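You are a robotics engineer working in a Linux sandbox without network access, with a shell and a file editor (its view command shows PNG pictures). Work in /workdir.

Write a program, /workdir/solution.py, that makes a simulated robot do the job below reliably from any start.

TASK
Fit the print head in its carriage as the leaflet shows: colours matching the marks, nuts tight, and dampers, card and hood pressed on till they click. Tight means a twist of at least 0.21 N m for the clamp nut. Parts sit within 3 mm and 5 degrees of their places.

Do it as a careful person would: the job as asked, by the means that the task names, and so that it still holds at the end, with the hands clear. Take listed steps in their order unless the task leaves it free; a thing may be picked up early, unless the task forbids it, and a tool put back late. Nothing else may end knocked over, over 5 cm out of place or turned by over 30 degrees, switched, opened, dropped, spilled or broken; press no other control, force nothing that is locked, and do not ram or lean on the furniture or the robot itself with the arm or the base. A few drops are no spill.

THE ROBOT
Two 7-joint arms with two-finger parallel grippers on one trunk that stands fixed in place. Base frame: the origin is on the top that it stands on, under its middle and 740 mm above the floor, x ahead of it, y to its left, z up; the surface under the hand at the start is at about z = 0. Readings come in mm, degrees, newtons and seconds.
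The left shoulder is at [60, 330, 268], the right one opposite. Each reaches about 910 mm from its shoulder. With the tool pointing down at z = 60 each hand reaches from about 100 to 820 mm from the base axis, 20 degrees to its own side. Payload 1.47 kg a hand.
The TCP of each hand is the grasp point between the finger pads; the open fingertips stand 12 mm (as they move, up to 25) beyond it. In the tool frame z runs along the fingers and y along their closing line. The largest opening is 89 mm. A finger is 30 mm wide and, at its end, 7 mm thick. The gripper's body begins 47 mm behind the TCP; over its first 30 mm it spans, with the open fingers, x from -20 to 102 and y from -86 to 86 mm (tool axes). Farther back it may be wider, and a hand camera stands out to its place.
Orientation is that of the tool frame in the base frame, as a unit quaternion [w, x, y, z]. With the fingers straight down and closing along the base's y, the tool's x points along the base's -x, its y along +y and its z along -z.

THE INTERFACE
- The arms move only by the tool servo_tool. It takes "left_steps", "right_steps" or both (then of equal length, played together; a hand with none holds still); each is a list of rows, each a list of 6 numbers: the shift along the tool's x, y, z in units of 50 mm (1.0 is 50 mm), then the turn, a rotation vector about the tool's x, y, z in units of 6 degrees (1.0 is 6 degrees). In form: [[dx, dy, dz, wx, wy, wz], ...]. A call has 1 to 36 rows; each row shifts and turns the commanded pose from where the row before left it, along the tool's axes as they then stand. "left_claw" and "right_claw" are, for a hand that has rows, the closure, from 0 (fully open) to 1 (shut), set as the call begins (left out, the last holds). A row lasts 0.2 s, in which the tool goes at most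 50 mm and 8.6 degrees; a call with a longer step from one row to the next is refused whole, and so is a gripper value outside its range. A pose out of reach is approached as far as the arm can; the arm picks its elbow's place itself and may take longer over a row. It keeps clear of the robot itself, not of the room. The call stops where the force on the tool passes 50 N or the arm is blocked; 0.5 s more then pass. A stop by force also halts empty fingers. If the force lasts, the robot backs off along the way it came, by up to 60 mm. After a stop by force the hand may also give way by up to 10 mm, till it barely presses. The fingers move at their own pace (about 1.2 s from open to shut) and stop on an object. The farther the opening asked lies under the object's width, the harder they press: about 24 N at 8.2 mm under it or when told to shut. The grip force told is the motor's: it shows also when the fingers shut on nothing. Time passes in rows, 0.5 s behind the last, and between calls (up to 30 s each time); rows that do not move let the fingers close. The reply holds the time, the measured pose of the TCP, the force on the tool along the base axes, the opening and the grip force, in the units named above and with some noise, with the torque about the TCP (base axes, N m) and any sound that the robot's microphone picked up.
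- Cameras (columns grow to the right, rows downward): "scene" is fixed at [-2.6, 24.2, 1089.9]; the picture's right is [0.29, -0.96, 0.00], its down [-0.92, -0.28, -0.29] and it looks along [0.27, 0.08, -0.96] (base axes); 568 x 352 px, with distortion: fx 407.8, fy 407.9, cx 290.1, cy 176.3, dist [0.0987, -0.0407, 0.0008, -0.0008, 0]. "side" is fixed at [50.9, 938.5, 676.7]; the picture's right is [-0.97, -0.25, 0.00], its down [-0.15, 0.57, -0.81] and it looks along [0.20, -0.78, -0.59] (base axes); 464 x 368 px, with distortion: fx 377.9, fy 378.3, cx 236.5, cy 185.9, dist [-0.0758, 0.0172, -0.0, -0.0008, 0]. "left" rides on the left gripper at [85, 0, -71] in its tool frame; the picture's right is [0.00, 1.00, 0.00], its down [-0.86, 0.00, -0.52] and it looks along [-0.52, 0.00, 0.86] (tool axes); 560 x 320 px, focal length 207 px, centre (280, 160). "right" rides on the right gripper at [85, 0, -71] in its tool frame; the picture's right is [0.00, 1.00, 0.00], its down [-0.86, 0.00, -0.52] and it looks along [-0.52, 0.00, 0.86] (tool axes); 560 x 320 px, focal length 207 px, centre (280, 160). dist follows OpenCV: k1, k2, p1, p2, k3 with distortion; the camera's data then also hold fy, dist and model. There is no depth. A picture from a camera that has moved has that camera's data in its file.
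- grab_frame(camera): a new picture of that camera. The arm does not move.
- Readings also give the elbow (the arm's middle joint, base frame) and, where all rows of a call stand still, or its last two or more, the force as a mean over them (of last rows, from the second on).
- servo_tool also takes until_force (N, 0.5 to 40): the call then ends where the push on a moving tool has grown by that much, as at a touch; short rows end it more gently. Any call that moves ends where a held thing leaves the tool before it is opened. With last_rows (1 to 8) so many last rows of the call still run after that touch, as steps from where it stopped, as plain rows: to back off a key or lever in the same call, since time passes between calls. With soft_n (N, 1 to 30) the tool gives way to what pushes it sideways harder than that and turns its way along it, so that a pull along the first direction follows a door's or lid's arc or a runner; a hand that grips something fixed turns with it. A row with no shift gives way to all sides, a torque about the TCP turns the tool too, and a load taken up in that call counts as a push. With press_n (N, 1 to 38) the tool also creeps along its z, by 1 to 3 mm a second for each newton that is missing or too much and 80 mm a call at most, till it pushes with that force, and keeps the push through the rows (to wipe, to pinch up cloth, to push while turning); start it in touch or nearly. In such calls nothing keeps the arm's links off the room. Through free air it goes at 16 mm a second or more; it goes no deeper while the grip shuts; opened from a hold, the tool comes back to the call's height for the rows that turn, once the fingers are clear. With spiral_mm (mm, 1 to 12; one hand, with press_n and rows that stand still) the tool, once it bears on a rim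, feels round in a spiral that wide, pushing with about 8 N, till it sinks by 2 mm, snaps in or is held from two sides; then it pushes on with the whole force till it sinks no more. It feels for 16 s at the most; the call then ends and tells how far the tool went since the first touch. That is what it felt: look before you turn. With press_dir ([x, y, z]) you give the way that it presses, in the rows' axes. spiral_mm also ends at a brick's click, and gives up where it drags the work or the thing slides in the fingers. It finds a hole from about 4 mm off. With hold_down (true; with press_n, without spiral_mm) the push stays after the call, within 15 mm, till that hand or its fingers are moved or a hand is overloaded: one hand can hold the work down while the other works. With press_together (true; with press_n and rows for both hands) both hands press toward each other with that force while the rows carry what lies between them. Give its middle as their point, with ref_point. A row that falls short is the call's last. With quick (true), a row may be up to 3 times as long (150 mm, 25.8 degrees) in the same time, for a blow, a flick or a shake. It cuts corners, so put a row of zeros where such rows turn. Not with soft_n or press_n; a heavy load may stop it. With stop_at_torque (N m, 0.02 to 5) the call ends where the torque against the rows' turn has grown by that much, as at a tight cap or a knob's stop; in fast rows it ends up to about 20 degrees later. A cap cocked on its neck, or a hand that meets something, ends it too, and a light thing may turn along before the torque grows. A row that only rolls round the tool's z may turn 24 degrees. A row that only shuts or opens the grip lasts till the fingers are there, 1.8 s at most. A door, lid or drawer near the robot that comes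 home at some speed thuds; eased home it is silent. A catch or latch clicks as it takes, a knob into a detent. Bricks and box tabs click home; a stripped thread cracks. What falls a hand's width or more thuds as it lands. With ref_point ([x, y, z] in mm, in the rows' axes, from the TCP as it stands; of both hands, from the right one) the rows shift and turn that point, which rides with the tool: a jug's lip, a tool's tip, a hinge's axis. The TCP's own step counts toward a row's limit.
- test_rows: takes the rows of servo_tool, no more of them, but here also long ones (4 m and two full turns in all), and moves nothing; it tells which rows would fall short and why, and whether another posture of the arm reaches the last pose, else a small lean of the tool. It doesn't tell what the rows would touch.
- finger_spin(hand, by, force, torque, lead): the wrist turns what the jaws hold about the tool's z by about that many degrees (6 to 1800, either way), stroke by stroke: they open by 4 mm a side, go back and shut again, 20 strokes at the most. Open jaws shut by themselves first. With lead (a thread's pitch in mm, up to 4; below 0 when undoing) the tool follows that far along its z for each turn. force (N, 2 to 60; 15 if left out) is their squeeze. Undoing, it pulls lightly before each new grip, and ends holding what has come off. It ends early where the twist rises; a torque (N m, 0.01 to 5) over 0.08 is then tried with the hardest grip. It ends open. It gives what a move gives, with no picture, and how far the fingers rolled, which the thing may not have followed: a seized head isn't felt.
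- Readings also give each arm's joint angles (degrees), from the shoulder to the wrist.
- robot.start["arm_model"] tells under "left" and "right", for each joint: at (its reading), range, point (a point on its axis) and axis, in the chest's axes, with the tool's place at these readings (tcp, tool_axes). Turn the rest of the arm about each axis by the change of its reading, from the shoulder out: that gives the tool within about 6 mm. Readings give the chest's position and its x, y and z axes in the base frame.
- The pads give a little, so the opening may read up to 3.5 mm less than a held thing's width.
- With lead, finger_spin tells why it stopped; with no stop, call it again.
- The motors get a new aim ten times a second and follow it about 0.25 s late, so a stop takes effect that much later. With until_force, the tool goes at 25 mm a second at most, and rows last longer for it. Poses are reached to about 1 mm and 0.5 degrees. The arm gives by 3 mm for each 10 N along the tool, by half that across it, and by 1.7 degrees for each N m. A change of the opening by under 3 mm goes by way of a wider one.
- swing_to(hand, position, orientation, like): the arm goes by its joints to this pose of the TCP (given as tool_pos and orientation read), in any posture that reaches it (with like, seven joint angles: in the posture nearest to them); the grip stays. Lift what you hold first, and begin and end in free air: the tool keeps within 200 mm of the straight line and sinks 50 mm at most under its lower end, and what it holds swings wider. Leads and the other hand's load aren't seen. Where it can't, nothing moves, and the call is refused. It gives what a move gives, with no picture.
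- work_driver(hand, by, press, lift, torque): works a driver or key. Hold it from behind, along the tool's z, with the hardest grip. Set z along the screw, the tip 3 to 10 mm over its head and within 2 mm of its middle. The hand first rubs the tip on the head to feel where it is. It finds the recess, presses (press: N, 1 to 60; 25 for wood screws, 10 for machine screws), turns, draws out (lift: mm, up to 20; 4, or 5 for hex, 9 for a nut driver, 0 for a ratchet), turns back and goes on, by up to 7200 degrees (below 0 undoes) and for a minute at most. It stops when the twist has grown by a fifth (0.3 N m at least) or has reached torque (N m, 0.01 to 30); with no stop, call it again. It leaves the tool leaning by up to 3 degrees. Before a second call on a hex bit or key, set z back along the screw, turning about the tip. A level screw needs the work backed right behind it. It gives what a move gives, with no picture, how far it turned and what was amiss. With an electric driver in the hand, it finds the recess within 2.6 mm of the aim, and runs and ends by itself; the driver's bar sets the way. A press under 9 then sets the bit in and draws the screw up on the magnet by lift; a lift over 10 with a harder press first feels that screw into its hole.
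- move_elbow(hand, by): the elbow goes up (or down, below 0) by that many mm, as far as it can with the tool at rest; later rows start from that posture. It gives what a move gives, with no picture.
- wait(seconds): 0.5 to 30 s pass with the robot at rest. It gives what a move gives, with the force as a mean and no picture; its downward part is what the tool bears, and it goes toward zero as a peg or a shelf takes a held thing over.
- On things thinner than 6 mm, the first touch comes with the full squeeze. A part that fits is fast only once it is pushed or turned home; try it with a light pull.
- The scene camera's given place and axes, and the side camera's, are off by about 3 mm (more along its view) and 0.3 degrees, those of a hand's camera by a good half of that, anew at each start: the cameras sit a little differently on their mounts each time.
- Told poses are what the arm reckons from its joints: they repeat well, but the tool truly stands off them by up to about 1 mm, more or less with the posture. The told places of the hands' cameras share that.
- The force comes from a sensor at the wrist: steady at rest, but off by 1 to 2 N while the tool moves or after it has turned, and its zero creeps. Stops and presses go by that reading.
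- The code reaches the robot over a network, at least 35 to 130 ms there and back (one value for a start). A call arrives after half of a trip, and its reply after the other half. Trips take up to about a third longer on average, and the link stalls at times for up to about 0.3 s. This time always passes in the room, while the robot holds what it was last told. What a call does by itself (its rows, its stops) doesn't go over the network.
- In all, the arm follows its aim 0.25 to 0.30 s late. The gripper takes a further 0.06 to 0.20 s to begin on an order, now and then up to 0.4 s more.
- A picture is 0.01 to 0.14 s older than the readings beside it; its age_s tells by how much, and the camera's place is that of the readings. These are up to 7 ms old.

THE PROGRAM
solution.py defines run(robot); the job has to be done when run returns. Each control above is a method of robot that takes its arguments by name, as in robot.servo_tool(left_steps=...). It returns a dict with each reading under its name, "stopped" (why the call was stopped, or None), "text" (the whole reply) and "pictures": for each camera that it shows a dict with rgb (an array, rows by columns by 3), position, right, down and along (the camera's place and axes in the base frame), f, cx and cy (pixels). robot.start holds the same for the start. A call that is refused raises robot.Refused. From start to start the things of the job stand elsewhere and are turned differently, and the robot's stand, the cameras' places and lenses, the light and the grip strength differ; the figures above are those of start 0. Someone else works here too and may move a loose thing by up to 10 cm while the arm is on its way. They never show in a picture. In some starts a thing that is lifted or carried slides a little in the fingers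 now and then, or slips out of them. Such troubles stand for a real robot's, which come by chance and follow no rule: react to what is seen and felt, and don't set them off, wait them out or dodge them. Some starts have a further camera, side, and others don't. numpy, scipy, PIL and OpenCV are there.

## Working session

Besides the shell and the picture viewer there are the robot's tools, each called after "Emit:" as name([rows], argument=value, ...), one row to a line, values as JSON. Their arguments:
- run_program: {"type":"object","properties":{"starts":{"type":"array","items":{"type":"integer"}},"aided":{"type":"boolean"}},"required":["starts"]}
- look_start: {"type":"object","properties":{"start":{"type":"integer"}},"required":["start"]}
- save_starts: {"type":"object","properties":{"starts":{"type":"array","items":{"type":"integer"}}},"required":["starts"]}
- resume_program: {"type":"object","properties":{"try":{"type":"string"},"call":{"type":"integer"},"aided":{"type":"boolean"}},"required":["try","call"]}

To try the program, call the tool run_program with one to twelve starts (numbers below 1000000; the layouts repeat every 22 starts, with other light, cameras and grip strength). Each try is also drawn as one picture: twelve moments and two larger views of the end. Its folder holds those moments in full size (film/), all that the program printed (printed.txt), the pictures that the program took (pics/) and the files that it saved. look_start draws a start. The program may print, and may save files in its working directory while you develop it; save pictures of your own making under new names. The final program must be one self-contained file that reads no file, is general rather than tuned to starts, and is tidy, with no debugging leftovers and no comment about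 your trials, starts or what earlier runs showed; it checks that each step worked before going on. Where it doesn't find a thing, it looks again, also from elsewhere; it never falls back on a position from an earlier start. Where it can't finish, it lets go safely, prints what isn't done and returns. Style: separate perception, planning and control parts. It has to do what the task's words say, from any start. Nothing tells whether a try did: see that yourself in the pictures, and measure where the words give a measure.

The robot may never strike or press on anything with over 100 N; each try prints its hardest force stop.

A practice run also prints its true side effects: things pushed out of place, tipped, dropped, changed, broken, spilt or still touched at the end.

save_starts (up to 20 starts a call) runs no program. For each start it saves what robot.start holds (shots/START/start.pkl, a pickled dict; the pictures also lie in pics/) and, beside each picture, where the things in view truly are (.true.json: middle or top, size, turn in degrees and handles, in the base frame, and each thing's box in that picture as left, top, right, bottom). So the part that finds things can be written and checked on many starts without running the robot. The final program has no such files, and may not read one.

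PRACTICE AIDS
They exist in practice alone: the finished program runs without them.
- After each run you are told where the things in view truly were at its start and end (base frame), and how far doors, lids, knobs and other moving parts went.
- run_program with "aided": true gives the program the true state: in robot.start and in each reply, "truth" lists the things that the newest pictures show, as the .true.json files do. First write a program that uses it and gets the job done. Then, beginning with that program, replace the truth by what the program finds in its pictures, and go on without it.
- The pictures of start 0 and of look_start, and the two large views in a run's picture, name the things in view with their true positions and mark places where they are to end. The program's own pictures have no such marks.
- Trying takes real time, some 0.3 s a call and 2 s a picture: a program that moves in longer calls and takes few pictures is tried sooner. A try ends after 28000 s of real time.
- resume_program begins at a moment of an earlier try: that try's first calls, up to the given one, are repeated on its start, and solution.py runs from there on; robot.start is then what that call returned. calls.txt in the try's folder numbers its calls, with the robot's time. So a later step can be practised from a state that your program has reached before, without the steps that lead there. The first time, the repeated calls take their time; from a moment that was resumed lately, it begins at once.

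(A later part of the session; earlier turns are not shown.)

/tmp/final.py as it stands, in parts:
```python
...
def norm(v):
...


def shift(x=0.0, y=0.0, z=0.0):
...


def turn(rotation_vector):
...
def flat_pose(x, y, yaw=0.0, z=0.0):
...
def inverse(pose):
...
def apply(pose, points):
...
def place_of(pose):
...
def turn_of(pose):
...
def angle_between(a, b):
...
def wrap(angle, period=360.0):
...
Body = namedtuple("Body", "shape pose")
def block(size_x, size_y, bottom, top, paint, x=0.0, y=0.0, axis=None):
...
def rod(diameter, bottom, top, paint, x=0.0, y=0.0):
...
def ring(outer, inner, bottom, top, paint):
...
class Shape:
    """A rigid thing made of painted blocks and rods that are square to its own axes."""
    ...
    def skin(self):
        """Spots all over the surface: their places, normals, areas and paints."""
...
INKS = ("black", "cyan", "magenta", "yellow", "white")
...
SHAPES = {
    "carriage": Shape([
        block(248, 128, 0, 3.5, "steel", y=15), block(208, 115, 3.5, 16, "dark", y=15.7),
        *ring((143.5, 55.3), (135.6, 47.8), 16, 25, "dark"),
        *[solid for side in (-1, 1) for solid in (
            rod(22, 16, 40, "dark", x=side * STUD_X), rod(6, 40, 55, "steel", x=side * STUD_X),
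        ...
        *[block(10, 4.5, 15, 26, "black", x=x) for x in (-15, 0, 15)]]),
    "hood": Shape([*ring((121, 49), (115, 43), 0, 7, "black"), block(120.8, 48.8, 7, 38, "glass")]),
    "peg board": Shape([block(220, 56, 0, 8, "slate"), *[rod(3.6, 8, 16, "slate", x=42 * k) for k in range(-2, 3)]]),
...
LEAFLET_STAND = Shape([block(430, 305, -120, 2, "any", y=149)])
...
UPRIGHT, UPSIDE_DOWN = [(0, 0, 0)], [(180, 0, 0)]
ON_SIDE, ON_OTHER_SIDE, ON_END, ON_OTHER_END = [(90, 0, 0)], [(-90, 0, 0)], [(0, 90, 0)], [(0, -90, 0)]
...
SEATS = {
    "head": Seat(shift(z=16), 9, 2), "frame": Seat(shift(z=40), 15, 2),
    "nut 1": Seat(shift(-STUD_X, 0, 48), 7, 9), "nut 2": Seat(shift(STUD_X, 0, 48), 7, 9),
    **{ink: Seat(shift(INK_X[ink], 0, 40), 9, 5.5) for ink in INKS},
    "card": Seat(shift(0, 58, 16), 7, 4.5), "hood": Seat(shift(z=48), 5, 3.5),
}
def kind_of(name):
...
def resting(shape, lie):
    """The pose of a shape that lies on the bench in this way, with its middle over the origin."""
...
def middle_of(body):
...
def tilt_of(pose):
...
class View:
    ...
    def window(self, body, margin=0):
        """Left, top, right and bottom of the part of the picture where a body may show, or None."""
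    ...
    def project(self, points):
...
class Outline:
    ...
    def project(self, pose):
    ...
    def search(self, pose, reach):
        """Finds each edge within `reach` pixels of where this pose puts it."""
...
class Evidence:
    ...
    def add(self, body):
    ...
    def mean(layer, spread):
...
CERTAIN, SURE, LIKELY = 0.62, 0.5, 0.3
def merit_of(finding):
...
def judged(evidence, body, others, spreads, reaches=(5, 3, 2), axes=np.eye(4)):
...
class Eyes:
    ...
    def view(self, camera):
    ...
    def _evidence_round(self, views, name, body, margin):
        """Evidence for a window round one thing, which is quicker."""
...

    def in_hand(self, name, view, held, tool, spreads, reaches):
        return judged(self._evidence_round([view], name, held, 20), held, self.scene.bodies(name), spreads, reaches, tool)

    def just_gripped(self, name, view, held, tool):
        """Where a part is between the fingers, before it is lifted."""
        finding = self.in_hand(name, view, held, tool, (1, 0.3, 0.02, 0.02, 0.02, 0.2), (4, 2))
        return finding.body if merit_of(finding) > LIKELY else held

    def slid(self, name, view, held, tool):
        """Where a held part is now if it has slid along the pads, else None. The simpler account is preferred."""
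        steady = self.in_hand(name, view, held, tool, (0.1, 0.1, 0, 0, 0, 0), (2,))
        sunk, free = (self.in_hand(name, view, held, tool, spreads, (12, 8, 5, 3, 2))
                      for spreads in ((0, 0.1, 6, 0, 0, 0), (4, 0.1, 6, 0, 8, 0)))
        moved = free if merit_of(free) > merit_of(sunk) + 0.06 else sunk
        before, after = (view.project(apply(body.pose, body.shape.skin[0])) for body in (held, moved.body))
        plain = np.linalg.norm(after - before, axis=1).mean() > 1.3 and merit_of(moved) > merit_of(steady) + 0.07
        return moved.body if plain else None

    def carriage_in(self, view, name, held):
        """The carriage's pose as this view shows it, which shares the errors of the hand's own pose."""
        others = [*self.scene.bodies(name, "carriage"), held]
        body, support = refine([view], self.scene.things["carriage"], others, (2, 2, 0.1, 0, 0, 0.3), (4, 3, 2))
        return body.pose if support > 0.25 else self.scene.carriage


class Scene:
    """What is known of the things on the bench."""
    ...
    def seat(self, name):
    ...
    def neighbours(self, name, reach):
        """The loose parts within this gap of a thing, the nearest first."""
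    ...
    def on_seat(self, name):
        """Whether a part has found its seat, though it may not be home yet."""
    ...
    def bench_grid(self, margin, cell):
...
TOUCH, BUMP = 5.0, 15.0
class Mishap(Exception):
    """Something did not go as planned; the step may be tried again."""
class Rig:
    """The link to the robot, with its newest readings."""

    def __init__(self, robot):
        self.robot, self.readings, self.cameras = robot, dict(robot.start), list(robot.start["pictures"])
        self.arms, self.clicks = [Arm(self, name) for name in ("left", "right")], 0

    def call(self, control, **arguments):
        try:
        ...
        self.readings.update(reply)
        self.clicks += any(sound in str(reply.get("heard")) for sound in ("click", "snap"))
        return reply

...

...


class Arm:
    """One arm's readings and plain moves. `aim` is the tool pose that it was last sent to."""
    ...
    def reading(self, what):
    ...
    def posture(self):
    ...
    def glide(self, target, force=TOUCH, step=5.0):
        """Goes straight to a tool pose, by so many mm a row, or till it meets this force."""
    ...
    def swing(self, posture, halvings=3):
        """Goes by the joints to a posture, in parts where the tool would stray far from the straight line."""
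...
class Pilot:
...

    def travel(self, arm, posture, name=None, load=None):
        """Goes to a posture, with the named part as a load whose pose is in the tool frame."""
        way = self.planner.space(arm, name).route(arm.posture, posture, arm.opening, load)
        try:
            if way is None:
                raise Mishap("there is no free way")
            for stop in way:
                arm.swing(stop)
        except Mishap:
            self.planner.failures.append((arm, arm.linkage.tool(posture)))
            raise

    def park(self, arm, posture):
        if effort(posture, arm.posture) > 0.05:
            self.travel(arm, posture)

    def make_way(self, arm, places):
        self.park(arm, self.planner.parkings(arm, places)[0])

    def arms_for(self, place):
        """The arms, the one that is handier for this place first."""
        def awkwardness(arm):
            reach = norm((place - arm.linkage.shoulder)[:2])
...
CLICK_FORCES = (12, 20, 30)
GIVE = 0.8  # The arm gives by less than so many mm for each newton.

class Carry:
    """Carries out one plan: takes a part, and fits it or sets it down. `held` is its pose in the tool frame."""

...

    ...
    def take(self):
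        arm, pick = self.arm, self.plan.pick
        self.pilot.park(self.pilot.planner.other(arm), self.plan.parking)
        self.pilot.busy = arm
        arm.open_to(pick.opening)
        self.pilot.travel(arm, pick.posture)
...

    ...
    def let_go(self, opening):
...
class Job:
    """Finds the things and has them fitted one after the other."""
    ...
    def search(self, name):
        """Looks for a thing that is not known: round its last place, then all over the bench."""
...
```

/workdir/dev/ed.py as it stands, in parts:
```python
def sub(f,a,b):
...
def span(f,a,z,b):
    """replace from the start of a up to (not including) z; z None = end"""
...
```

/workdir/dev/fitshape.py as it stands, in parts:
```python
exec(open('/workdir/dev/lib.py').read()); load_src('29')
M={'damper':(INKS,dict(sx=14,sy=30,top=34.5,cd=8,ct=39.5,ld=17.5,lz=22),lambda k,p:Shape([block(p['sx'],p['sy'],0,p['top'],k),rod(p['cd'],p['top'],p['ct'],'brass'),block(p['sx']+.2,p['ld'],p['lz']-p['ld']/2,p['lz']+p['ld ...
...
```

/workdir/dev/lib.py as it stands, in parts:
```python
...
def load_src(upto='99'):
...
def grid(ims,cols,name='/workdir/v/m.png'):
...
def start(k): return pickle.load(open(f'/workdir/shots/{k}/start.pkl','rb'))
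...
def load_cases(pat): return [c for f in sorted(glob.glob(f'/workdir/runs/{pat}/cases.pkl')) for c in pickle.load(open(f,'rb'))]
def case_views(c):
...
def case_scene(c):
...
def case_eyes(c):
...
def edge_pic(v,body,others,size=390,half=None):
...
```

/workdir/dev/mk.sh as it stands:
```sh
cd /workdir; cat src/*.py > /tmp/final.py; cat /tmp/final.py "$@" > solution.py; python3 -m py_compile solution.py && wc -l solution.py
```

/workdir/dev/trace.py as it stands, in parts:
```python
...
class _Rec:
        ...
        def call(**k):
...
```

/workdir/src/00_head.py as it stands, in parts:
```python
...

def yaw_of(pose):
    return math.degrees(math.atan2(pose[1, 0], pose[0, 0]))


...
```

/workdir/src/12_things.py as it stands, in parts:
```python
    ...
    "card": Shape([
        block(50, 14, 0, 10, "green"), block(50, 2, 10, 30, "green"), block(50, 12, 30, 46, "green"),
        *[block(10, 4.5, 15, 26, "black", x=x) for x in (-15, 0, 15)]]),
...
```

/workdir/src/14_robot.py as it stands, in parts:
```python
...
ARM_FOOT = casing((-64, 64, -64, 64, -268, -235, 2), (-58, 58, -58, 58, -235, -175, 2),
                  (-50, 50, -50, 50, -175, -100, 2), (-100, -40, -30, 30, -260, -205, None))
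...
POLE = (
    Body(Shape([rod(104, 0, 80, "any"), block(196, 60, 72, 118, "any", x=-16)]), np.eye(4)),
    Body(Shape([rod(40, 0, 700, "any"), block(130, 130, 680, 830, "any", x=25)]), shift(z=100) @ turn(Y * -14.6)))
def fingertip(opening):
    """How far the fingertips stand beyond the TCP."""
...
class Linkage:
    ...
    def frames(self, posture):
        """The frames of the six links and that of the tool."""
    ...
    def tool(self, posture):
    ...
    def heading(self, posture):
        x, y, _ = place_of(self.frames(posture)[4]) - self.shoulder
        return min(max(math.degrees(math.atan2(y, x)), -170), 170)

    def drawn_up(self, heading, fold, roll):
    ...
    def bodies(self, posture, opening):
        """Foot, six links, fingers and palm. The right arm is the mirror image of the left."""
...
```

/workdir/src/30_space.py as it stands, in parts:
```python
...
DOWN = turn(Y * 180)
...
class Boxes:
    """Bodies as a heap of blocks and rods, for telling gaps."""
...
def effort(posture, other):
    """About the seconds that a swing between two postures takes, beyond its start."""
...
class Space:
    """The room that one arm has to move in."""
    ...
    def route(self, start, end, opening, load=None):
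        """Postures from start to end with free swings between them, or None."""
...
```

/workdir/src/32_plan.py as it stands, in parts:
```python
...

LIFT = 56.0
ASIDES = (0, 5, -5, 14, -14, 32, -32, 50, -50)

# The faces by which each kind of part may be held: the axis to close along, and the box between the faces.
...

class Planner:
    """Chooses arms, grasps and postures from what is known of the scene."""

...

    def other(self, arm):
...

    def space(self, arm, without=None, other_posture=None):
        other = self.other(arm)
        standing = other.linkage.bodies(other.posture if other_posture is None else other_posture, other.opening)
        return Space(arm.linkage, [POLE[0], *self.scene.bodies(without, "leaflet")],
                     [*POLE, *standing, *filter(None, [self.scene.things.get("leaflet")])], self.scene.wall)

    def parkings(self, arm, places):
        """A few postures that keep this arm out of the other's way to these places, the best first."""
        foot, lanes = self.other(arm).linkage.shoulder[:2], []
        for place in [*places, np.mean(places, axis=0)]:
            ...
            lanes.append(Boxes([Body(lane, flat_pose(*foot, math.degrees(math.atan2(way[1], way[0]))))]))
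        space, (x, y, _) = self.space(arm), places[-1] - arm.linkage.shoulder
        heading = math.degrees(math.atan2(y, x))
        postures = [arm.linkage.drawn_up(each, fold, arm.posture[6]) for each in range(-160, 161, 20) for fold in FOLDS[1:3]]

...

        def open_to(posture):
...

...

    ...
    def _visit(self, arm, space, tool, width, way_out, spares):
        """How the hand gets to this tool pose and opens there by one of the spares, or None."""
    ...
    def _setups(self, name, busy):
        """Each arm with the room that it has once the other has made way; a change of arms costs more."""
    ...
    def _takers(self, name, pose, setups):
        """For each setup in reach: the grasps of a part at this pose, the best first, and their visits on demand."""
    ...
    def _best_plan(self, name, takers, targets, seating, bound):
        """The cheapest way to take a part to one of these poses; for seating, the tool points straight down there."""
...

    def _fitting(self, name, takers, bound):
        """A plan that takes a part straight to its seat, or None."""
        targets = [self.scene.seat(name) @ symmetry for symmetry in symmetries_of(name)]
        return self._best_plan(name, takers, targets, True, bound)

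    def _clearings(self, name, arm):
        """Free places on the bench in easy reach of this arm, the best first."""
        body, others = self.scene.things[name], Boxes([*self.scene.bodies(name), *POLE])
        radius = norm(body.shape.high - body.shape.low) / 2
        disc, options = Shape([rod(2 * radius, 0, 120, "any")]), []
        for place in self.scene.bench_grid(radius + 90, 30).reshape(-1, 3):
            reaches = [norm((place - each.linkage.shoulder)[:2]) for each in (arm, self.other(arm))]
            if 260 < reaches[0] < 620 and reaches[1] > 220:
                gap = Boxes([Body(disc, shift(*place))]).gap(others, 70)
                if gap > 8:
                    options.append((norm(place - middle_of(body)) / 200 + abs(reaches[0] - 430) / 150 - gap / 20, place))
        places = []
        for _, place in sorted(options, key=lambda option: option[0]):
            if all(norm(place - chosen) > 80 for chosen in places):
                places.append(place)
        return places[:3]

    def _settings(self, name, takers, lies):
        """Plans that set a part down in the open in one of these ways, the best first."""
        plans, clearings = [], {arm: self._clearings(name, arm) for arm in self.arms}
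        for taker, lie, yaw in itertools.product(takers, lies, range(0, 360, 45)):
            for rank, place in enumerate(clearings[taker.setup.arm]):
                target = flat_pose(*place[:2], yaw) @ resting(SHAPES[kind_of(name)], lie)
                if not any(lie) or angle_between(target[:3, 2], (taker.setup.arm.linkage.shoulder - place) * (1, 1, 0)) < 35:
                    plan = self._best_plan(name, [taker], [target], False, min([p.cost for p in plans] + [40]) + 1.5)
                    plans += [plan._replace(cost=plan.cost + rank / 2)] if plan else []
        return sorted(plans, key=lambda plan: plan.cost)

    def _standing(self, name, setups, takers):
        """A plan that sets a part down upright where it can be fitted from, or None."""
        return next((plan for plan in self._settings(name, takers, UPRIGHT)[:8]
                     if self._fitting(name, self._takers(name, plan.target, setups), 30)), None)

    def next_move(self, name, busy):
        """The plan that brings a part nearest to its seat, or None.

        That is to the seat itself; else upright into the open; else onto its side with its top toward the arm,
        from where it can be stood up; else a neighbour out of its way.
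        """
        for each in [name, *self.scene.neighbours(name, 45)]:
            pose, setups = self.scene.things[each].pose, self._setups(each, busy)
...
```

View /workdir/shots/8/pics/000_scene.png

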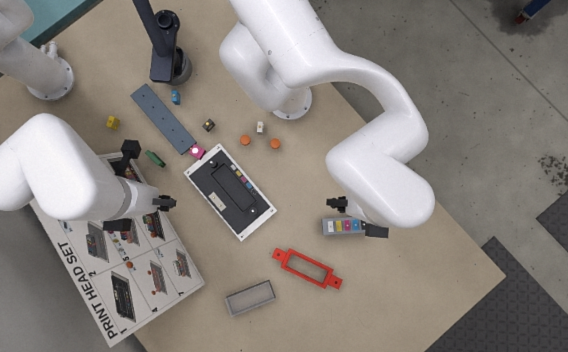

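```bash
cd /workdir && export OMP_NUM_THREADS=1 OPENBLAS_NUM_THREADS=1 && python3 - <<'EOF'
exec(open('/workdir/dev/ed.py').read())
span('32','    def _clearings(self, name, arm):',None,'''    def _clearings(self, name, arm):
        """Free places on the bench that this arm has an open way to, the best first."""
        body, foot = self.scene.things[name], arm.linkage.shoulder * (1, 1, 0)
        low = Boxes([*self.scene.bodies(name), *POLE])
        tall = Boxes([*self._tall_things(), self.scene.wall, Body(ARM_FOOT, shift(*self.other(arm).linkage.shoulder))])
        radius = norm(body.shape.high - body.shape.low) / 2
        disc, options, places = Shape([rod(2 * radius, 0, 120, "any")]), [], []
        for place in self.scene.bench_grid(radius + 90, 30).reshape(-1, 3):
            gap = 260 < norm(place - foot) < 640 and Boxes([Body(disc, shift(*place))]).gap(low, 60)
            if gap > 8:
                openness = gap / 20 + lane(foot, place, 0, 0).gap(tall, 200) / 50
                options.append((norm(place - middle_of(body)) / 400 + abs(norm(place - foot) - 450) / 80 - openness, place))
        for _, place in sorted(options, key=lambda option: option[0]):
            if all(norm(place - chosen) > 70 for chosen in places):
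                places.append(place)
        return places[:4]

    def _settings(self, name, takers, lies):
        """Plans that set a part down in the open in one of these ways, at the better places first."""
        clearings = {arm: self._clearings(name, arm) for arm in self.arms}
        while any(clearings.values()):
            plans = []
            for arm in filter(clearings.get, self.arms):
                place, own = clearings[arm].pop(0), [taker for taker in takers if taker.setup.arm is arm]
                inward, found = (arm.linkage.shoulder - place) * (1, 1, 0), []
                for lie, yaw in itertools.product(lies, range(0, 360, 45)):
                    target = flat_pose(*place[:2], yaw) @ resting(SHAPES[kind_of(name)], lie)
                    if not any(lie) or angle_between(target[:3, 2], inward) < 35:
                        bound = min([plan.cost + 1.5 for plan in found], default=WORST_COST)
                        found += filter(None, [self._best_plan(name, own, [target], False, bound)])
                plans += sorted(found, key=lambda plan: plan.cost)[:3]
            yield from sorted(plans, key=lambda plan: plan.cost)

    def _standing(self, name, setups, takers):
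        """A plan that sets a part down upright where it can be fitted from, or None."""
        return next((plan for plan in self._settings(name, takers, UPRIGHT)
                     if self._fitting(name, self._takers(name, plan.target, setups))), None)

    def _laying(self, name, setups, takers):
        """A plan that lays a part on its side where it can be stood up from, or None."""
        return next((plan for plan in self._settings(name, takers, ON_SIDE + ON_OTHER_SIDE + ON_END + ON_OTHER_END)
                     if self._standing(name, setups, self._takers(name, plan.target, setups))), None)

    def next_move(self, name, busy):
        """The plan that brings a part nearest to its seat, or None.

        That is to the seat itself; else upright into the open; else onto its side with its top toward the arm;
        else a neighbour out of its way.
        """
        for each in [name, *self.scene.neighbours(name, 45)]:
            pose, setups = self.scene.things[each].pose, self._setups(each, busy)
            takers = self._takers(each, pose, setups)
            direct = each == name and self._fitting(each, takers)
            if direct and (direct.cost < FAIR_COST or self.scene.on_seat(name)):
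                return direct
            plans = [direct, self._standing(each, setups, takers)]
            if not any(plans) and tilt_of(pose) > 30:
                plans = [self._laying(each, setups, takers)]
            if any(plans):
                return min(filter(None, plans), key=lambda plan: plan.cost)
        return None
''')
sub('32','''    def _fitting(self, name, takers, bound):''','''    def _fitting(self, name, takers):''')
sub('32','''takers, targets, True, bound)''','''takers, targets, True, WORST_COST)''')
sub('32','''LIFT = 56.0
''','''LIFT = 56.0
FAIR_COST, WORST_COST = 18, 40
''')
sub('32','''    def space(self, arm,''','''    def _tall_things(self):
        return [*POLE, *filter(None, [self.scene.things.get("leaflet")])]

    def space(self, arm,''')
sub('32','''        return Space(arm.linkage, [POLE[0], *self.scene.bodies(without, "leaflet")],
                     [*POLE, *standing, *filter(None, [self.scene.things.get("leaflet")])], self.scene.wall)
''','''        things = [POLE[0], *self.scene.bodies(without, "leaflet")]
        return Space(arm.linkage, things, [*self._tall_things(), *standing], self.scene.wall)
''')
span('32','        foot, lanes = self.other(arm).linkage.shoulder[:2], []','        space, (x, y, _) =','''        foot = self.other(arm).linkage.shoulder
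        lanes = [lane(foot, place, 260, 130) for place in [*places, np.mean(places, axis=0)]]
''')
sub('32','''class Planner:''','''def lane(start, end, width, beyond):
    """The room over a strip of the bench from one place to somewhat beyond another."""
    way = (end - start)[:2]
    strip = Shape([block(norm(way) + beyond, width, 0, 750, "any", x=(norm(way) + beyond) / 2)])
    return Boxes([Body(strip, flat_pose(*start[:2], heading_of(way)))])


class Planner:''')
sub('32','''        space, (x, y, _) = self.space(arm), places[-1] - arm.linkage.shoulder
        heading = math.degrees(math.atan2(y, x))
''','''        space, heading = self.space(arm), heading_of(places[-1] - arm.linkage.shoulder)
''')
sub('00','''def yaw_of(pose):
    return math.degrees(math.atan2(pose[1, 0], pose[0, 0]))
''','''def heading_of(way):
    return math.degrees(math.atan2(way[1], way[0]))


def yaw_of(pose):
    return heading_of(pose[:, 0])
''')
sub('14','''        x, y, _ = place_of(self.frames(posture)[4]) - self.shoulder
        return min(max(math.degrees(math.atan2(y, x)), -170), 170)
''','''        return min(max(heading_of(place_of(self.frames(posture)[4]) - self.shoulder), -170), 170)
''')
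EOF
(python3 dev/t3.py 14 13 20 5 3 6 0 1 2 4 7 9 > /tmp/p1.log 2>&1 &); python3 dev/t3.py 8 11 15 17 19 21 10 12 16 18; while pgrep -f "t3.py 14" >/dev/null && [ $(grep -c '^[0-9]' /tmp/p1.log) -lt 12 ]; do sleep 2; done; cat /tmp/p1.log
```

```text
8 blR2:3. cy>R9/30/30(14s):. ma>L6/0/0(3s):.2 ma>L14/60/30:2.3 wh>R8/0/0(13s):. whR5:232. 50
11 wh>R11/30/30(16s):2. caR6:332.2 40
15 nu>L11/30/30(9s):. yeR6(3s):. wh>L7/0/0(10s):33. caR12f:35.3 44
17 blL11f:2. caR9:23.2 19
19 nu>L11/30/30(7s):. nuL10f:. caR3:3. 27
21 18
10 heL10f:.2 maR6:5. 16
12 heR8:3. frL8:2. cyR6(3s):.2 19
16 maR4:3. 15
18 nuL9:. cyR8(3s):.2 yeR4:3. 18
14 nu>R12/15/15(6s):22.2 maR8:2. ye>R6/30/30(8s):. whR9:2.2 32
13 heL8f:. nuL14f:. cy>L18/60/30f:3.3 maR9(3s):22. ye>R5/0/0(4s):2. ye>L16/30/60:3.2 whL8:22. caR6:23.2 30
20 heL9:32.2 frR6:32. 18
5 he>R13/30/30(5s):2.2 19
3 frR12:. nuL8:. 10
6 nuR9(3s):2. blR5:3222. maR11f(3s):22.3 25
0 heL7f:. ye>R9/15/15(10s):2.2 24
1 heR8f:. ma>R11/30/60:.2 19
2 heL8:2. nuR8:. ma>R2/0/0(3s):. ma>R13/60/30:2.3 wh>R9/30/60(3s):.2 27
4 heL10f:. cyR8:2. hoL4:3. 16
7 heL7f:.2 ye>L3/0/0:.2 ye>L16/45/45:2.2 19
9 frL8:. 14
```

```bash
cd /workdir && export OMP_NUM_THREADS=1 OPENBLAS_NUM_THREADS=1 && (python3 dev/fitshape.py '010*' hood > /tmp/h.log &) ; python3 dev/fitshape.py '010*' card; cat /tmp/h.log; cat > /tmp/a.py <<'EOF'
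exec(open('/workdir/dev/lib.py').read()); load_src('29')
C=[c for c in load_cases('010_start[45]') if c['name']=='card']; ims=[]
for c in C:
    P=c['result'] if c['result'] is not None else c['held']
    if P is None: continue
    for v in case_views(c):
        b=Body(SHAPES['card'],P)
        if v.window(b) and norm(v.eye-middle_of(b))<215: ims.append(edge_pic(v,b,case_scene(c).bodies('card'),300))
grid(ims[:12],4)
EOF
python3 /tmp/a.py
```

```text
card 20 0.667
0.76 {'w': 49.25, 'by': 13.5, 'bz': 11, 'my': 2.5, 'tz': 29.5, 'ty': 11.5, 't': 45.25, 'tw': 49.25, 'cw': 8.75, 'cx': 15, 'c0': 16.75, 'c1': 26.5, 'cy': 4.0}
```

View /workdir/v/m.png

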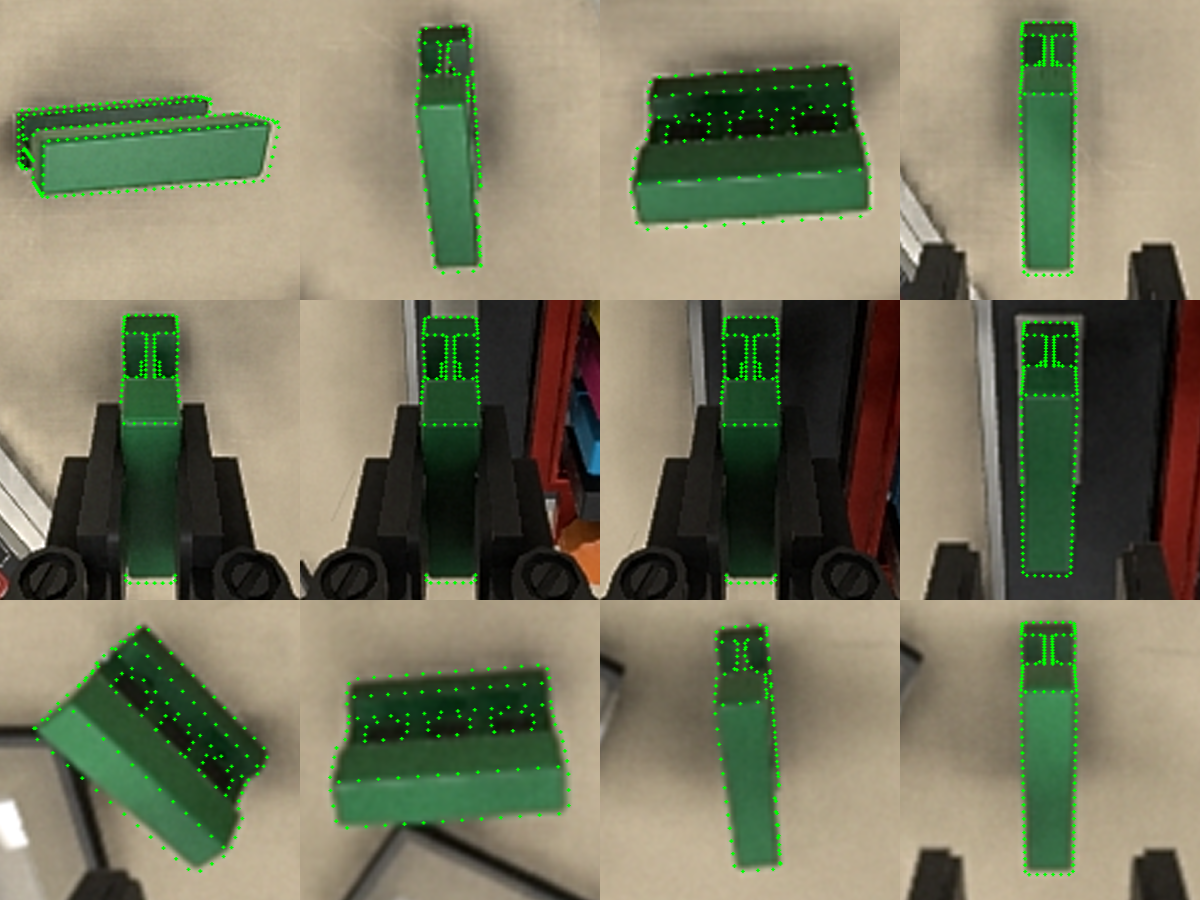

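```bash
cd /workdir && export OMP_NUM_THREADS=1 OPENBLAS_NUM_THREADS=1 && cat /tmp/h.log && python3 - <<'EOF'
exec(open('/workdir/dev/ed.py').read())
span('12','        block(50, 14, 0, 10, "green")','    "hood"','''        block(49.4, 13.5, 0, 10.5, "green"), block(49.4, 2.4, 10.5, 29.7, "green"),
        block(49.4, 11.5, 29.7, 45.5, "green"), *[block(9, 4, 17, 26.5, "black", x=x) for x in (-15, 0, 15)]]),
''')
EOF
python3 - <<'EOF'
import glob,re
for f in sorted(glob.glob('/workdir/runs/010*/trace.txt')):
    L=open(f).read().split('\n'); out=[]
    for i,l in enumerate(L):
        if l.startswith('> fit'): n=l[6:]; sp=''
        if 'spiral' in l: sp='S'+re.search(r'touch: \[(.*?)\]',l+'touch: []')[1].replace(' ','')
        if 'H=' in l: h=re.search(r'H=(\S+)',l)[1]
        if ('> finish' in l and n in('head','frame','nut 1','nut 2')) or 'click_home' in l: out.append(f'{n[:2]}{h}{sp}')
    print(f.split('/')[-2][4:],*out)
EOF
cat > /tmp/a.py <<'EOF'
exec(open('/workdir/dev/lib.py').read()); load_src('29')
out=[]
for c in load_cases(sys.argv[1]):
    if c['what']!='slid': continue
    v=case_views(c)[0]; e=case_eyes(c); n=c['name']; tool=c['views'][0]['arms'][v.camera][2]; held=Body(SHAPES[kind_of(n)],c['held'])
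    ev=e._evidence_round([v],n,held,35); o=e.scene.bodies(n); t=time.time()
    F=[judged(ev,held,o,(.1,.1,0,0,0,0),(2,),tool)]+[judged(ev,Body(held.shape,shift(z=-d)@held.pose),o,(0,.1,2,0,0,0),(3,2),tool) for d in range(0,28,4)]
    b=max(F[1:],key=lambda f:f.support+.4*f.likeness)
    F+=[judged(ev,s,o,(4,.1,6,0,8,0),(12,8,5,3,2),tool) for s in (held,b.body)]
    out.append((c['run'][-7:],c['views'][0]['n'],n,[(f.likeness,f.support,inverse(tool)[:3,:3]@(middle_of(f.body)-middle_of(held)),norm(turn_of(inverse(held.pose)@f.body.pose)),np.linalg.norm(v.project(apply(f.body.pose,held.shape.skin[0]))-v.project(apply(held.pose,held.shape.skin[0])),axis=1).mean()) for f in F],time.time()-t))
pickle.dump(out,open(sys.argv[2],'wb'))
EOF
(python3 /tmp/a.py '010_start[0-5]' /tmp/s1.pkl &); python3 /tmp/a.py '010_start[79]' /tmp/s2.pkl;  python3 /tmp/a.py '010_start1[028]' /tmp/s3.pkl; ls /tmp/s?.pkl
```

```text
hood 21 0.638
0.693 {'x': 121.5, 'y': 49.0, 'ix': 115.25, 'iy': 43, 'r': 8, 't': 37.75, 'gx': 121.3, 'gy': 49.8}
start0 he-0.0 fr0.4 nu6.4 nu6.5 bl0.1 cy0.1 ma-0.0 ye0.2 wh0.0 ca0.1S-0.1,-0.1,-3.6 ho0.1
start1 he0.1 fr0.2 nu6.2 nu6.4 bl0.0 cy-0.0 ma-0.1 ye0.2
start10 he-0.0 fr0.4 nu7.1 nu6.4 nu6.4 bl-0.0 cy0.4 ma-0.2 ye0.1 wh-0.3 ca-0.2 ho0.4
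start12 he-0.2 fr0.3 nu5.9 nu5.9 bl-0.0 cy0.0 ma-0.1 ye-0.1 wh-0.1 ca0.0S-0.2,0.2,-4.6 ho0.2
start18 he-0.0 fr0.0 nu6.4 nu6.0 bl0.1 cy0.0 ma0.2 ye0.1 wh-0.0 ca-1.4S-3.0,-0.6,-5.8 ho0.4
start2 he0.1 fr0.2 nu8.0 nu6.3 bl-0.3S-0.8,-0.3,-0.7 cy0.1 ma-0.0 ye0.1 wh0.2 ca-1.6S-0.7,-0.1,-4.3 ho0.2
start20
start3 he0.4 fr-0.3S-1.3,-1.6,-0.3 nu6.1 nu6.5 bl0.1 cy0.2 ma0.1 ye0.2 wh0.1 ca0.3 ho0.1S-0.5,-0.7,-3.1
start4 he0.7 fr-0.0 nu6.4 nu6.2 bl-0.4 cy0.3 ma0.4 ye-0.1 wh0.1 ca0.1S-0.5,-0.3,-5.0 ho-0.1
start5 he0.2 fr0.2 nu7.3 nu5.9 bl0.0 cy0.6 ma0.7 ye0.3 wh-0.2 ca-0.5
start7 he60.7 fr0.2 nu6.4 nu6.5 bl0.1 cy-0.0 ma0.3 ye0.0 wh-0.1 ca-0.0S0.0,0.1,-4.3 ho0.3
start9 he-1.4S-1.0,-1.4,-3.8 fr0.1 nu5.7 nu6.4 bl-0.2 cy0.0 ma-0.5 ye-0.2 wh-0.2 ca-0.1 ho0.1
/tmp/s2.pkl
/tmp/s3.pkl
/tmp/sw.pkl
```

```bash
cd /workdir && sed -n '/> fit head/,/> fit frame/p' runs/010_start7/trace.txt | grep -v "pic \|carriage_in\|swing\|claw" | cut -c1-190 | tail -48; sleep 20; python3 - <<'EOF'
import pickle,numpy as np
np.set_printoptions(precision=1,suppress=True)
D=sum((pickle.load(open(f'/tmp/s{i}.pkl','rb')) for i in (1,2,3)),[]); print(len(D),np.mean([d[4] for d in D]))
for run,n,name,F,t in D:
    sc=[f[1]+.4*f[0] for f in F]; i=1+int(np.argmax(sc[1:8])); j=8+int(np.argmax(sc[8:]))
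    if sc[i]>sc[0]+.05 and F[i][4]>1 or sc[j]>sc[0]+.1 and F[j][4]>1: print(run,n,name,f'st {sc[0]:.2f}(S{F[0][1]:.2f}) sunk {sc[i]:.2f}(S{F[i][1]:.2f})',F[i][2],f'{F[i][4]:.1f}px free {sc[j]:.2f}(S{F[j][1]:.2f})',F[j][2],f'{F[j][3]:.0f}deg {F[j][4]:.1f}px')
EOF
```

```text
 > take 
  = judged  (219.6,383.5,16.5)y53.0t0.0 L0.86 S0.60 M0.60 
  = follow head (219.6,383.5,16.5)y53.0t0.0 
  #49 servo l {'until_force': 5.0} t82 p(220.0,383.7,36.6) F(0.1,0.0,0.3) op59.9 
  = judged  (220.0,383.0,16.5)y53.2t0.1 L0.70 S0.48 M0.52 
 #53 servo l {'until_force': 15.0} t89 p(219.4,383.7,93.4) F(-0.1,-0.1,-1.7) op44.0  H=40.7 held(0.9,0.0,36.7)(-0.0,-0.1,-0.1)
 = bring  None 
 > insert 
  !! line_up Mishap the head has left the fingers
 > put_back 
  #63 servo l {'until_force': 15.0} t99 p(339.8,219.6,108.3) F(0.0,0.0,0.0) op0.0  stopped in row 1 (left hand): the held thing left the tool; cm
 > locate head
  > search head
   = find_anywhere head (340.3,218.2,32.5)y-88.4t0.0 L0.55 S0.49 M0.51 
  = judged  (338.1,219.5,36.3)y-89.8t12.8 L0.70 S0.76 M0.70 
  = judged  (338.1,219.5,36.3)y-89.8t12.3 L0.70 S0.76 M0.70 
  = judged  (338.1,219.7,35.9)y90.1t11.8 L0.48 S0.37 M0.41 
  = judged  (341.5,219.6,36.7)y-90.4t82.9 L0.47 S0.27 M0.33 
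  = judged  (332.8,220.9,33.2)y-89.2t96.6 L0.43 S0.37 M0.39 
  = judged  (338.7,219.6,37.2)y-89.9t0.0 L0.61 S0.46 M0.50 
  = examine head (338.1,219.5,36.3)y-89.8t12.3 L0.70 S0.76 M0.70 
 = next_move head plan[head left c3.3 lean12/0 g(0.0,0.0,36.6) op60/56] 
 > take 
  = judged  (337.9,219.9,36.3)y-89.8t12.3 L0.71 S0.76 M0.70 
  = follow head (337.9,219.9,36.3)y-89.8t12.3 
  #83 servo l {'until_force': 5.0} t125 p(342.2,219.6,56.3) F(0.0,0.0,0.0) op59.7 
  = judged  (338.1,220.0,36.1)y-89.9t12.4 L0.36 S0.62 M0.52 
 #87 servo l {'until_force': 15.0} t131 p(342.6,219.5,113.1) F(-0.1,0.1,0.0) op44.0  H=60.7 held(-0.4,-0.0,37.3)(-0.0,0.0,0.1)
 > put_back 
  #89 servo l {'until_force': 15.0} t135 p(342.5,223.2,150.6) F(0.0,0.0,-0.1) op0.0 
 > locate head
  > search head
   = find_anywhere head (340.0,219.7,32.5)y-90.0t0.0 L0.54 S0.72 M0.65 
  = judged  (339.9,219.7,31.7)y-90.0t0.1 L0.62 S0.71 M0.67 
  = judged  (339.9,219.7,31.7)y-90.0t0.0 L0.62 S0.71 M0.67 
  = examine head (339.9,219.7,31.7)y-90.0t0.0 L0.62 S0.71 M0.67 
 = next_move head plan[head left c2.3 lean0/0 g(0.0,0.0,36.6) op60/56] 
 > take 
  = judged  (339.6,219.6,31.7)y-90.0t0.0 L0.71 S0.76 M0.70 
  = follow head (339.6,219.6,31.7)y-90.0t0.0 
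  #109 servo l {'until_force': 5.0} t159 p(339.4,219.5,52.1) F(-0.1,0.0,0.1) op59.9 
  = judged  (339.4,219.6,31.7)y-89.8t0.2 L0.38 S0.63 M0.53 
 > finish 
  #114 servo l {'until_force': 15.0} t167 p(340.0,219.7,111.8) F(0.1,0.0,-0.3) op56.4 
  = judged  (339.7,219.2,32.5)y-89.7t0.0 L0.69 S0.74 M0.69 
  = follow head (339.7,219.2,32.5)y-89.7t0.0 
 = advance head None [3s]
> fit frame
295 0.40059858904046525
_start1 349 white st 0.45(S0.36) sunk 0.54(S0.44) [0.  0.  0.9] 1.0px free 0.63(S0.61) [ 0.9 -0.  -5. ] 13deg 5.3px
_start1 373 white st 0.42(S0.41) sunk 0.55(S0.54) [0.  0.  1.3] 1.5px free 0.61(S0.60) [ 2.7 -0.  -2. ] 1deg 1.2px
_start1 381 white st 0.27(S0.29) sunk 0.28(S0.30) [0.  0.  0.4] 0.4px free 0.41(S0.47) [ 2.4  0.  -5.8] 15deg 5.2px
_start2 391 white st 0.25(S0.38) sunk 0.31(S0.44) [ 0.  -0.   1.1] 1.2px free 0.37(S0.51) [ 2.7  0.  -2.7] 0deg 0.7px
_start2 421 card st 0.33(S0.19) sunk 0.44(S0.29) [0. 0. 1.] 1.1px free 0.46(S0.31) [0.6 0.  0.5] 0deg 1.3px
_start2 454 hood st 0.62(S0.56) sunk 0.74(S0.69) [ 0.   0.1 -1.2] 1.5px free 0.80(S0.75) [ 0.5  0.1 -1.7] 0deg 1.4px
_start3 95 frame st 0.81(S0.54) sunk 0.86(S0.58) [ 0.  -0.1  1.9] 2.3px free 0.95(S0.67) [-2.2 -0.1  4.6] 1deg 3.9px
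_start3 170 nut 1 st 0.68(S0.49) sunk 0.74(S0.54) [0.  0.  0.5] 0.6px free 0.81(S0.60) [-0.3  0.   1. ] 5deg 1.0px
_start3 395 yellow st 0.30(S0.15) sunk 0.58(S0.39) [ 0.  -0.   2.6] 2.9px free 0.58(S0.39) [ 1.1 -0.   1.4] 0deg 2.8px
_start3 456 card st 0.33(S0.22) sunk 0.42(S0.31) [0. 0. 1.] 1.0px free 0.43(S0.32) [0.2 0.  1. ] 1deg 1.4px
_start3 459 card st 0.53(S0.43) sunk 0.61(S0.51) [0.  0.  1.1] 1.1px free 0.62(S0.52) [0.1 0.1 1. ] 1deg 1.2px
_start4 62 head st 0.66(S0.46) sunk 0.72(S0.51) [-0.   0.3  0.7] 0.9px free 0.84(S0.62) [-1.   0.4  1.8] 0deg 1.1px
_start4 65 head st 0.64(S0.46) sunk 0.71(S0.52) [-0.   0.3  0.7] 0.9px free 0.82(S0.63) [-1.   0.4  1.8] 0deg 1.1px
_start4 316 white st 0.32(S0.49) sunk 0.46(S0.63) [-0.   0.  -1.1] 1.3px free 0.48(S0.65) [ 0.2  0.  -1.3] 1deg 1.3px
_start5 83 head st 0.36(S0.18) sunk 0.80(S0.57) [-0.   0.1  3.1] 3.3px free 0.86(S0.62) [-0.8  0.   3.9] 0deg 3.3px
_start7 186 nut 1 st 0.79(S0.53) sunk 0.93(S0.66) [0.  0.  0.7] 0.9px free 0.96(S0.70) [ 0.9  0.  -0. ] 0deg 1.1px
_start7 438 yellow st 0.64(S0.39) sunk 0.77(S0.52) [-0.  -0.  -0.9] 1.1px free 0.82(S0.56) [-0.5  0.  -0. ] 3deg 1.0px
_start7 620 hood st 0.70(S0.64) sunk 0.80(S0.74) [ 0.  -0.1 -1.1] 1.5px free 0.82(S0.77) [ 0.3 -0.1 -1.3] 0deg 1.4px
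_start9 58 head st 0.46(S0.39) sunk 0.49(S0.42) [-0.   0.  -0.6] 0.7px free 0.60(S0.51) [-2.8  0.1  1. ] 0deg 1.4px
_start9 339 white st 0.33(S0.44) sunk 0.41(S0.51) [ 0. -0.  1.] 1.1px free 0.46(S0.57) [ 2.8  0.  -2.3] 2deg 0.9px
_start9 405 hood st 0.71(S0.63) sunk 0.79(S0.72) [ 0.  -0.3 -1. ] 1.4px free 0.80(S0.73) [ 0.1 -0.3 -1.1] 0deg 1.4px
start10 61 head st 0.08(S0.08) sunk 0.14(S0.13) [-0.  -0.  15.4] 16.7px free 0.71(S0.58) [-1.1  0.3  5.4] 12deg 10.5px
start10 515 white st 0.28(S0.39) sunk 0.41(S0.53) [0.  0.  1.1] 1.3px free 0.42(S0.54) [0.3 0.  0.6] 0deg 1.2px
start10 611 hood st 0.69(S0.62) sunk 0.79(S0.73) [-0.  -0.1 -1.4] 1.8px free 0.80(S0.73) [-0.2 -0.1 -1.2] 0deg 1.8px
start12 404 hood st 0.70(S0.65) sunk 0.77(S0.72) [ 0.  -0.2 -1.1] 1.4px free 0.82(S0.78) [ 0.4 -0.3 -1.2] 0deg 1.2px
start18 410 white st 0.41(S0.41) sunk 0.52(S0.52) [ 0.  -0.   1.1] 1.3px free 0.55(S0.56) [ 1.1 -0.  -0.3] 1deg 1.1px
start18 468 card st 0.26(S0.16) sunk 0.46(S0.31) [-0.   0.   3.8] 4.7px free 0.52(S0.36) [-2.7  0.   6.5] 3deg 4.7px
start18 501 hood st 0.09(S0.14) sunk 0.54(S0.47) [-0.1 -0.1 23.9] 25.0px free 0.88(S0.83) [ 2.5  0.4 17.5] 3deg 22.6px
start18 506 hood st 0.07(S0.14) sunk 0.55(S0.51) [ 0.1  0.1 17.8] 19.4px free 0.97(S0.92) [ 1.8  0.1 16.9] 3deg 21.1px
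```

```bash
cd /workdir && export OMP_NUM_THREADS=1 OPENBLAS_NUM_THREADS=1 && python3 - <<'EOF'
exec(open('/workdir/dev/ed.py').read())
sub('12','''Shape([*ring((121, 49), (115, 43), 0, 7, "black"), block(120.8, 48.8, 7, 38, "glass")])''','''Shape([*ring((121.5, 49.5), (115.2, 43.2), 0, 7.8, "black"), block(121.3, 49.3, 7.8, 37.7, "glass")])''')
span('24','    def in_hand(self','    def carriage_in','''    def just_gripped(self, name, view, held, tool):
        """Where a part is between the fingers, before it is lifted."""
        evidence, others = self._evidence_round([view], name, held, 20), self.scene.bodies(name)
        finding = judged(evidence, held, others, (1, 0.3, 0.02, 0.02, 0.02, 0.2), (4, 2), tool)
        return finding.body if merit_of(finding) > LIKELY else held

    def slid(self, name, view, held, tool):
        """Where a held part is now if it has slid along the pads, else None. The simpler account is preferred."""
        def worth(finding):
            return finding.support + 0.4 * finding.likeness

        evidence, others = self._evidence_round([view], name, held, 35), self.scene.bodies(name)
        steady = judged(evidence, held, others, (0.1, 0.1, 0, 0, 0, 0), (2,), tool)
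        sunk = max((judged(evidence, Body(held.shape, shift(z=-depth) @ held.pose), others, (0, 0.1, 2, 0, 0, 0),
                           (3, 2), tool) for depth in range(0, 28, 4)), key=worth)
        free = max((judged(evidence, start, others, (4, 0.1, 6, 0, 8, 0), (12, 8, 5, 3, 2), tool)
                    for start in (held, sunk.body)), key=worth)
        moved = free if worth(free) > worth(sunk) + 0.05 else sunk
        before, after = (view.project(apply(body.pose, body.shape.skin[0])) for body in (held, moved.body))
        plain = np.linalg.norm(after - before, axis=1).mean() > 2 and worth(moved) > worth(steady) + 0.2
        return moved.body if plain else None

''')
# planner: pressing
sub('32','''    def _clearings(self, name, arm):''','''    def pressing(self, name, busy):
        """The setup and the visit by which the shut fingertips come down on a fitted part's top, or None."""
        shape, pose = self.scene.things[name]
        top = pose @ shift(z=shape.high[2] + fingertip(0))
        for setup in self._setups(name, busy):
            visits = [self._visit(setup.arm, setup.space, top @ turn(Z * yaw) @ DOWN, 0, Z * 25, (0,))
                      for yaw in range(0, 360, 90)]
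            if any(visits):
                return setup, min(filter(None, visits), key=lambda each: each.cost + effort(each.posture, setup.arm.posture) / 5)
        return None

    def _clearings(self, name, arm):''')
sub('40','''        self.arms, self.clicks = [Arm(self, name) for name in ("left", "right")], 0
''','''        self.arms = [Arm(self, name) for name in ("left", "right")]
        self.clicks = self.pops = 0
''')
sub('40','''        self.clicks += any(sound in str(reply.get("heard")) for sound in ("click", "snap"))
''','''        heard = str(reply.get("heard"))
        self.clicks += "click" in heard or "snap" in heard
        self.pops += "pop" in heard
''')
sub('40','''    """The link to the robot, with its newest readings."""''','''    """The link to the robot, with its newest readings. A catch clicks as it takes, and pops as it lets go."""''')
span('40','    def travel(self, arm','    def park(self','''    def travel(self, arm, posture, name=None, load=None):
        """Goes to a posture, with the named part as a load whose pose is in the tool frame."""
        space = self.planner.space(arm, name)
        try:
            if not any(self._follow(arm, space.route(arm.posture, posture, arm.opening, load)) for _ in range(3)):
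                raise Mishap("the arm does not keep to its way")
        except Mishap:
            self.planner.failures.append((arm, arm.linkage.tool(posture)))
            raise

    @staticmethod
    def _follow(arm, way):
        """Swings from posture to posture as long as the arm puts its elbow and wrist there; tells whether it did."""
        if way is None:
            raise Mishap("there is no free way")
        for stop in way:
            arm.swing(stop)
            if np.abs(np.subtract(arm.linkage.frames(stop), arm.linkage.frames(arm.posture))).max() > 40:
                return False
        return True

''')
sub('42','''class Carry:''','''def press_on(name, pilot):
    """Presses a part that is in its seat with the shut fingertips, so that its catch takes again."""
    way = pilot.planner.pressing(name, pilot.busy)
    if way is None:
        raise Mishap(f"there is no way to press the {name}")
    (arm, parking, _, _), visit = way
    pilot.take_turn(arm, parking)
    pilot.travel(arm, visit.posture)
    if arm.opening > 1:
        arm.open_to(0)
    arm.glide(shift(z=-8) @ visit.tool, step=3)
    on_top = abs(place_of(arm.tool - visit.tool)[2]) < 7
    if on_top:
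        arm.glide(shift(z=-GIVE * CLICK_FORCES[0]) @ arm.aim, CLICK_FORCES[0], 1.5)
    arm.glide(visit.above, BUMP)
    if not on_top:
        raise Mishap(f"the {name} is not felt in its seat")


class Carry:''')
sub('42','''        self.pilot.park(self.pilot.planner.other(arm), self.plan.parking)
        self.pilot.busy = arm
''','''        self.pilot.take_turn(arm, self.plan.parking)
''')
sub('40','''    def make_way(self''','''    def take_turn(self, arm, parking):
        """This arm is to work next, with the other parked in this posture."""
        self.park(self.planner.other(arm), parking)
        self.busy = arm

    def make_way(self''')
EOF
cat > dev/x_press.py <<'EOF'
def _run(robot):
    job=Job(robot); sc=job.scene; sc.things['carriage']=Body(SHAPES['carriage'],flat_pose(340.5,220,-90)); sc.bench=((-630,630),(-380,420))
    sc.things['leaflet']=Body(LEAFLET_STAND,flat_pose(642,110,-93)@shift(y=-91)@turn(X*62))
    for n in list(SEATS)[:9]: sc.things[n]=Body(SHAPES[kind_of(n)],sc.seat(n)); sc.fitted.add(n)
    rig=job.eyes.rig; arm=job.pilot.busy=min(rig.arms,key=lambda a:norm(place_of(a.tool)-place_of(sc.carriage)))
    def truth(): return rig.call('grab_frame',camera=arm.name)['truth']
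    print(str(truth())[:900])
    for rnd in range(2):
        for n in INKS:
            c,p=rig.clicks,rig.pops; press_on(n,job.pilot); print(n,rig.clicks-c,rig.pops-p,end='; ')
    def nuts(): return [(t.get('centre') or t.get('middle'),t.get('yaw') or t.get('turn')) for t in truth() if 'nut' in str(t)]
    for n in ('nut 1','nut 2'):
        sc.fitted.remove(n); plan=job.planner.next_move(n,arm); sc.fitted.add(n); c=Carry(plan,job.pilot,job.eyes); arm=plan.arm; c.take(); print('\n',nuts())
        for sign,tq in ((1,0.21),(-1,0.15),(-1,0.2),(-1,0.25),(-1,0.3)):
            m0=arm.reading('moment'); y0=yaw_of(arm.tool)
            r=rig.call('servo_tool',**{arm.name+'_steps':[[0,0,0,0,0,sign*0.1]]*36},stop_at_torque=tq); arm.aim=arm.tool
            print(sign,tq,bool(r['stopped']),round(wrap(yaw_of(arm.tool)-y0),1),m0[2],arm.reading('moment')[2],[y for _,y in nuts()])
            arm.open_to(36); arm.open_to(0)
        c.let_go(40)
EOF
sh dev/mk.sh dev/trace.py dev/x_press.py; grep -n "^34[0-9]\|^ *34[0-9]" runs/010_start0/calls.txt | cut -c1-100; grep "#34[0-5] " runs/010_start0/trace.txt | cut -c1-100
```

```text
2200 solution.py
340:340 825.6 s servo_tool
341:341 826.8 s wait
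342:342 826.9 s grab_frame
343:343 829.0 s swing_to
344:344 831.3 s servo_tool
345:345 832.4 s wait
346:346 832.5 s grab_frame
347:347 835.1 s swing_to
348:348 836.2 s wait
349:349 836.3 s grab_frame
  #340 servo r {'until_force': 12} t821 p(340.6,175.5,82.0) F(0.1,-0.2,0.9) op30.0  stopped in row 7
  #341 servo r {'right_claw': 0.53} t822 p(339.9,175.1,81.9) F(0.5,-0.1,0.0) op42.0 
  #342 servo r {'until_force': 15.0} t826 p(340.4,175.0,141.6) F(-0.2,0.0,0.2) op42.0 
  #344 pic right
  #345 swing r  t829 p(479.2,-1.7,122.7) F(-0.1,-0.3,0.1) op42.0 q(41,19,-3,111,2,50,-23)
```

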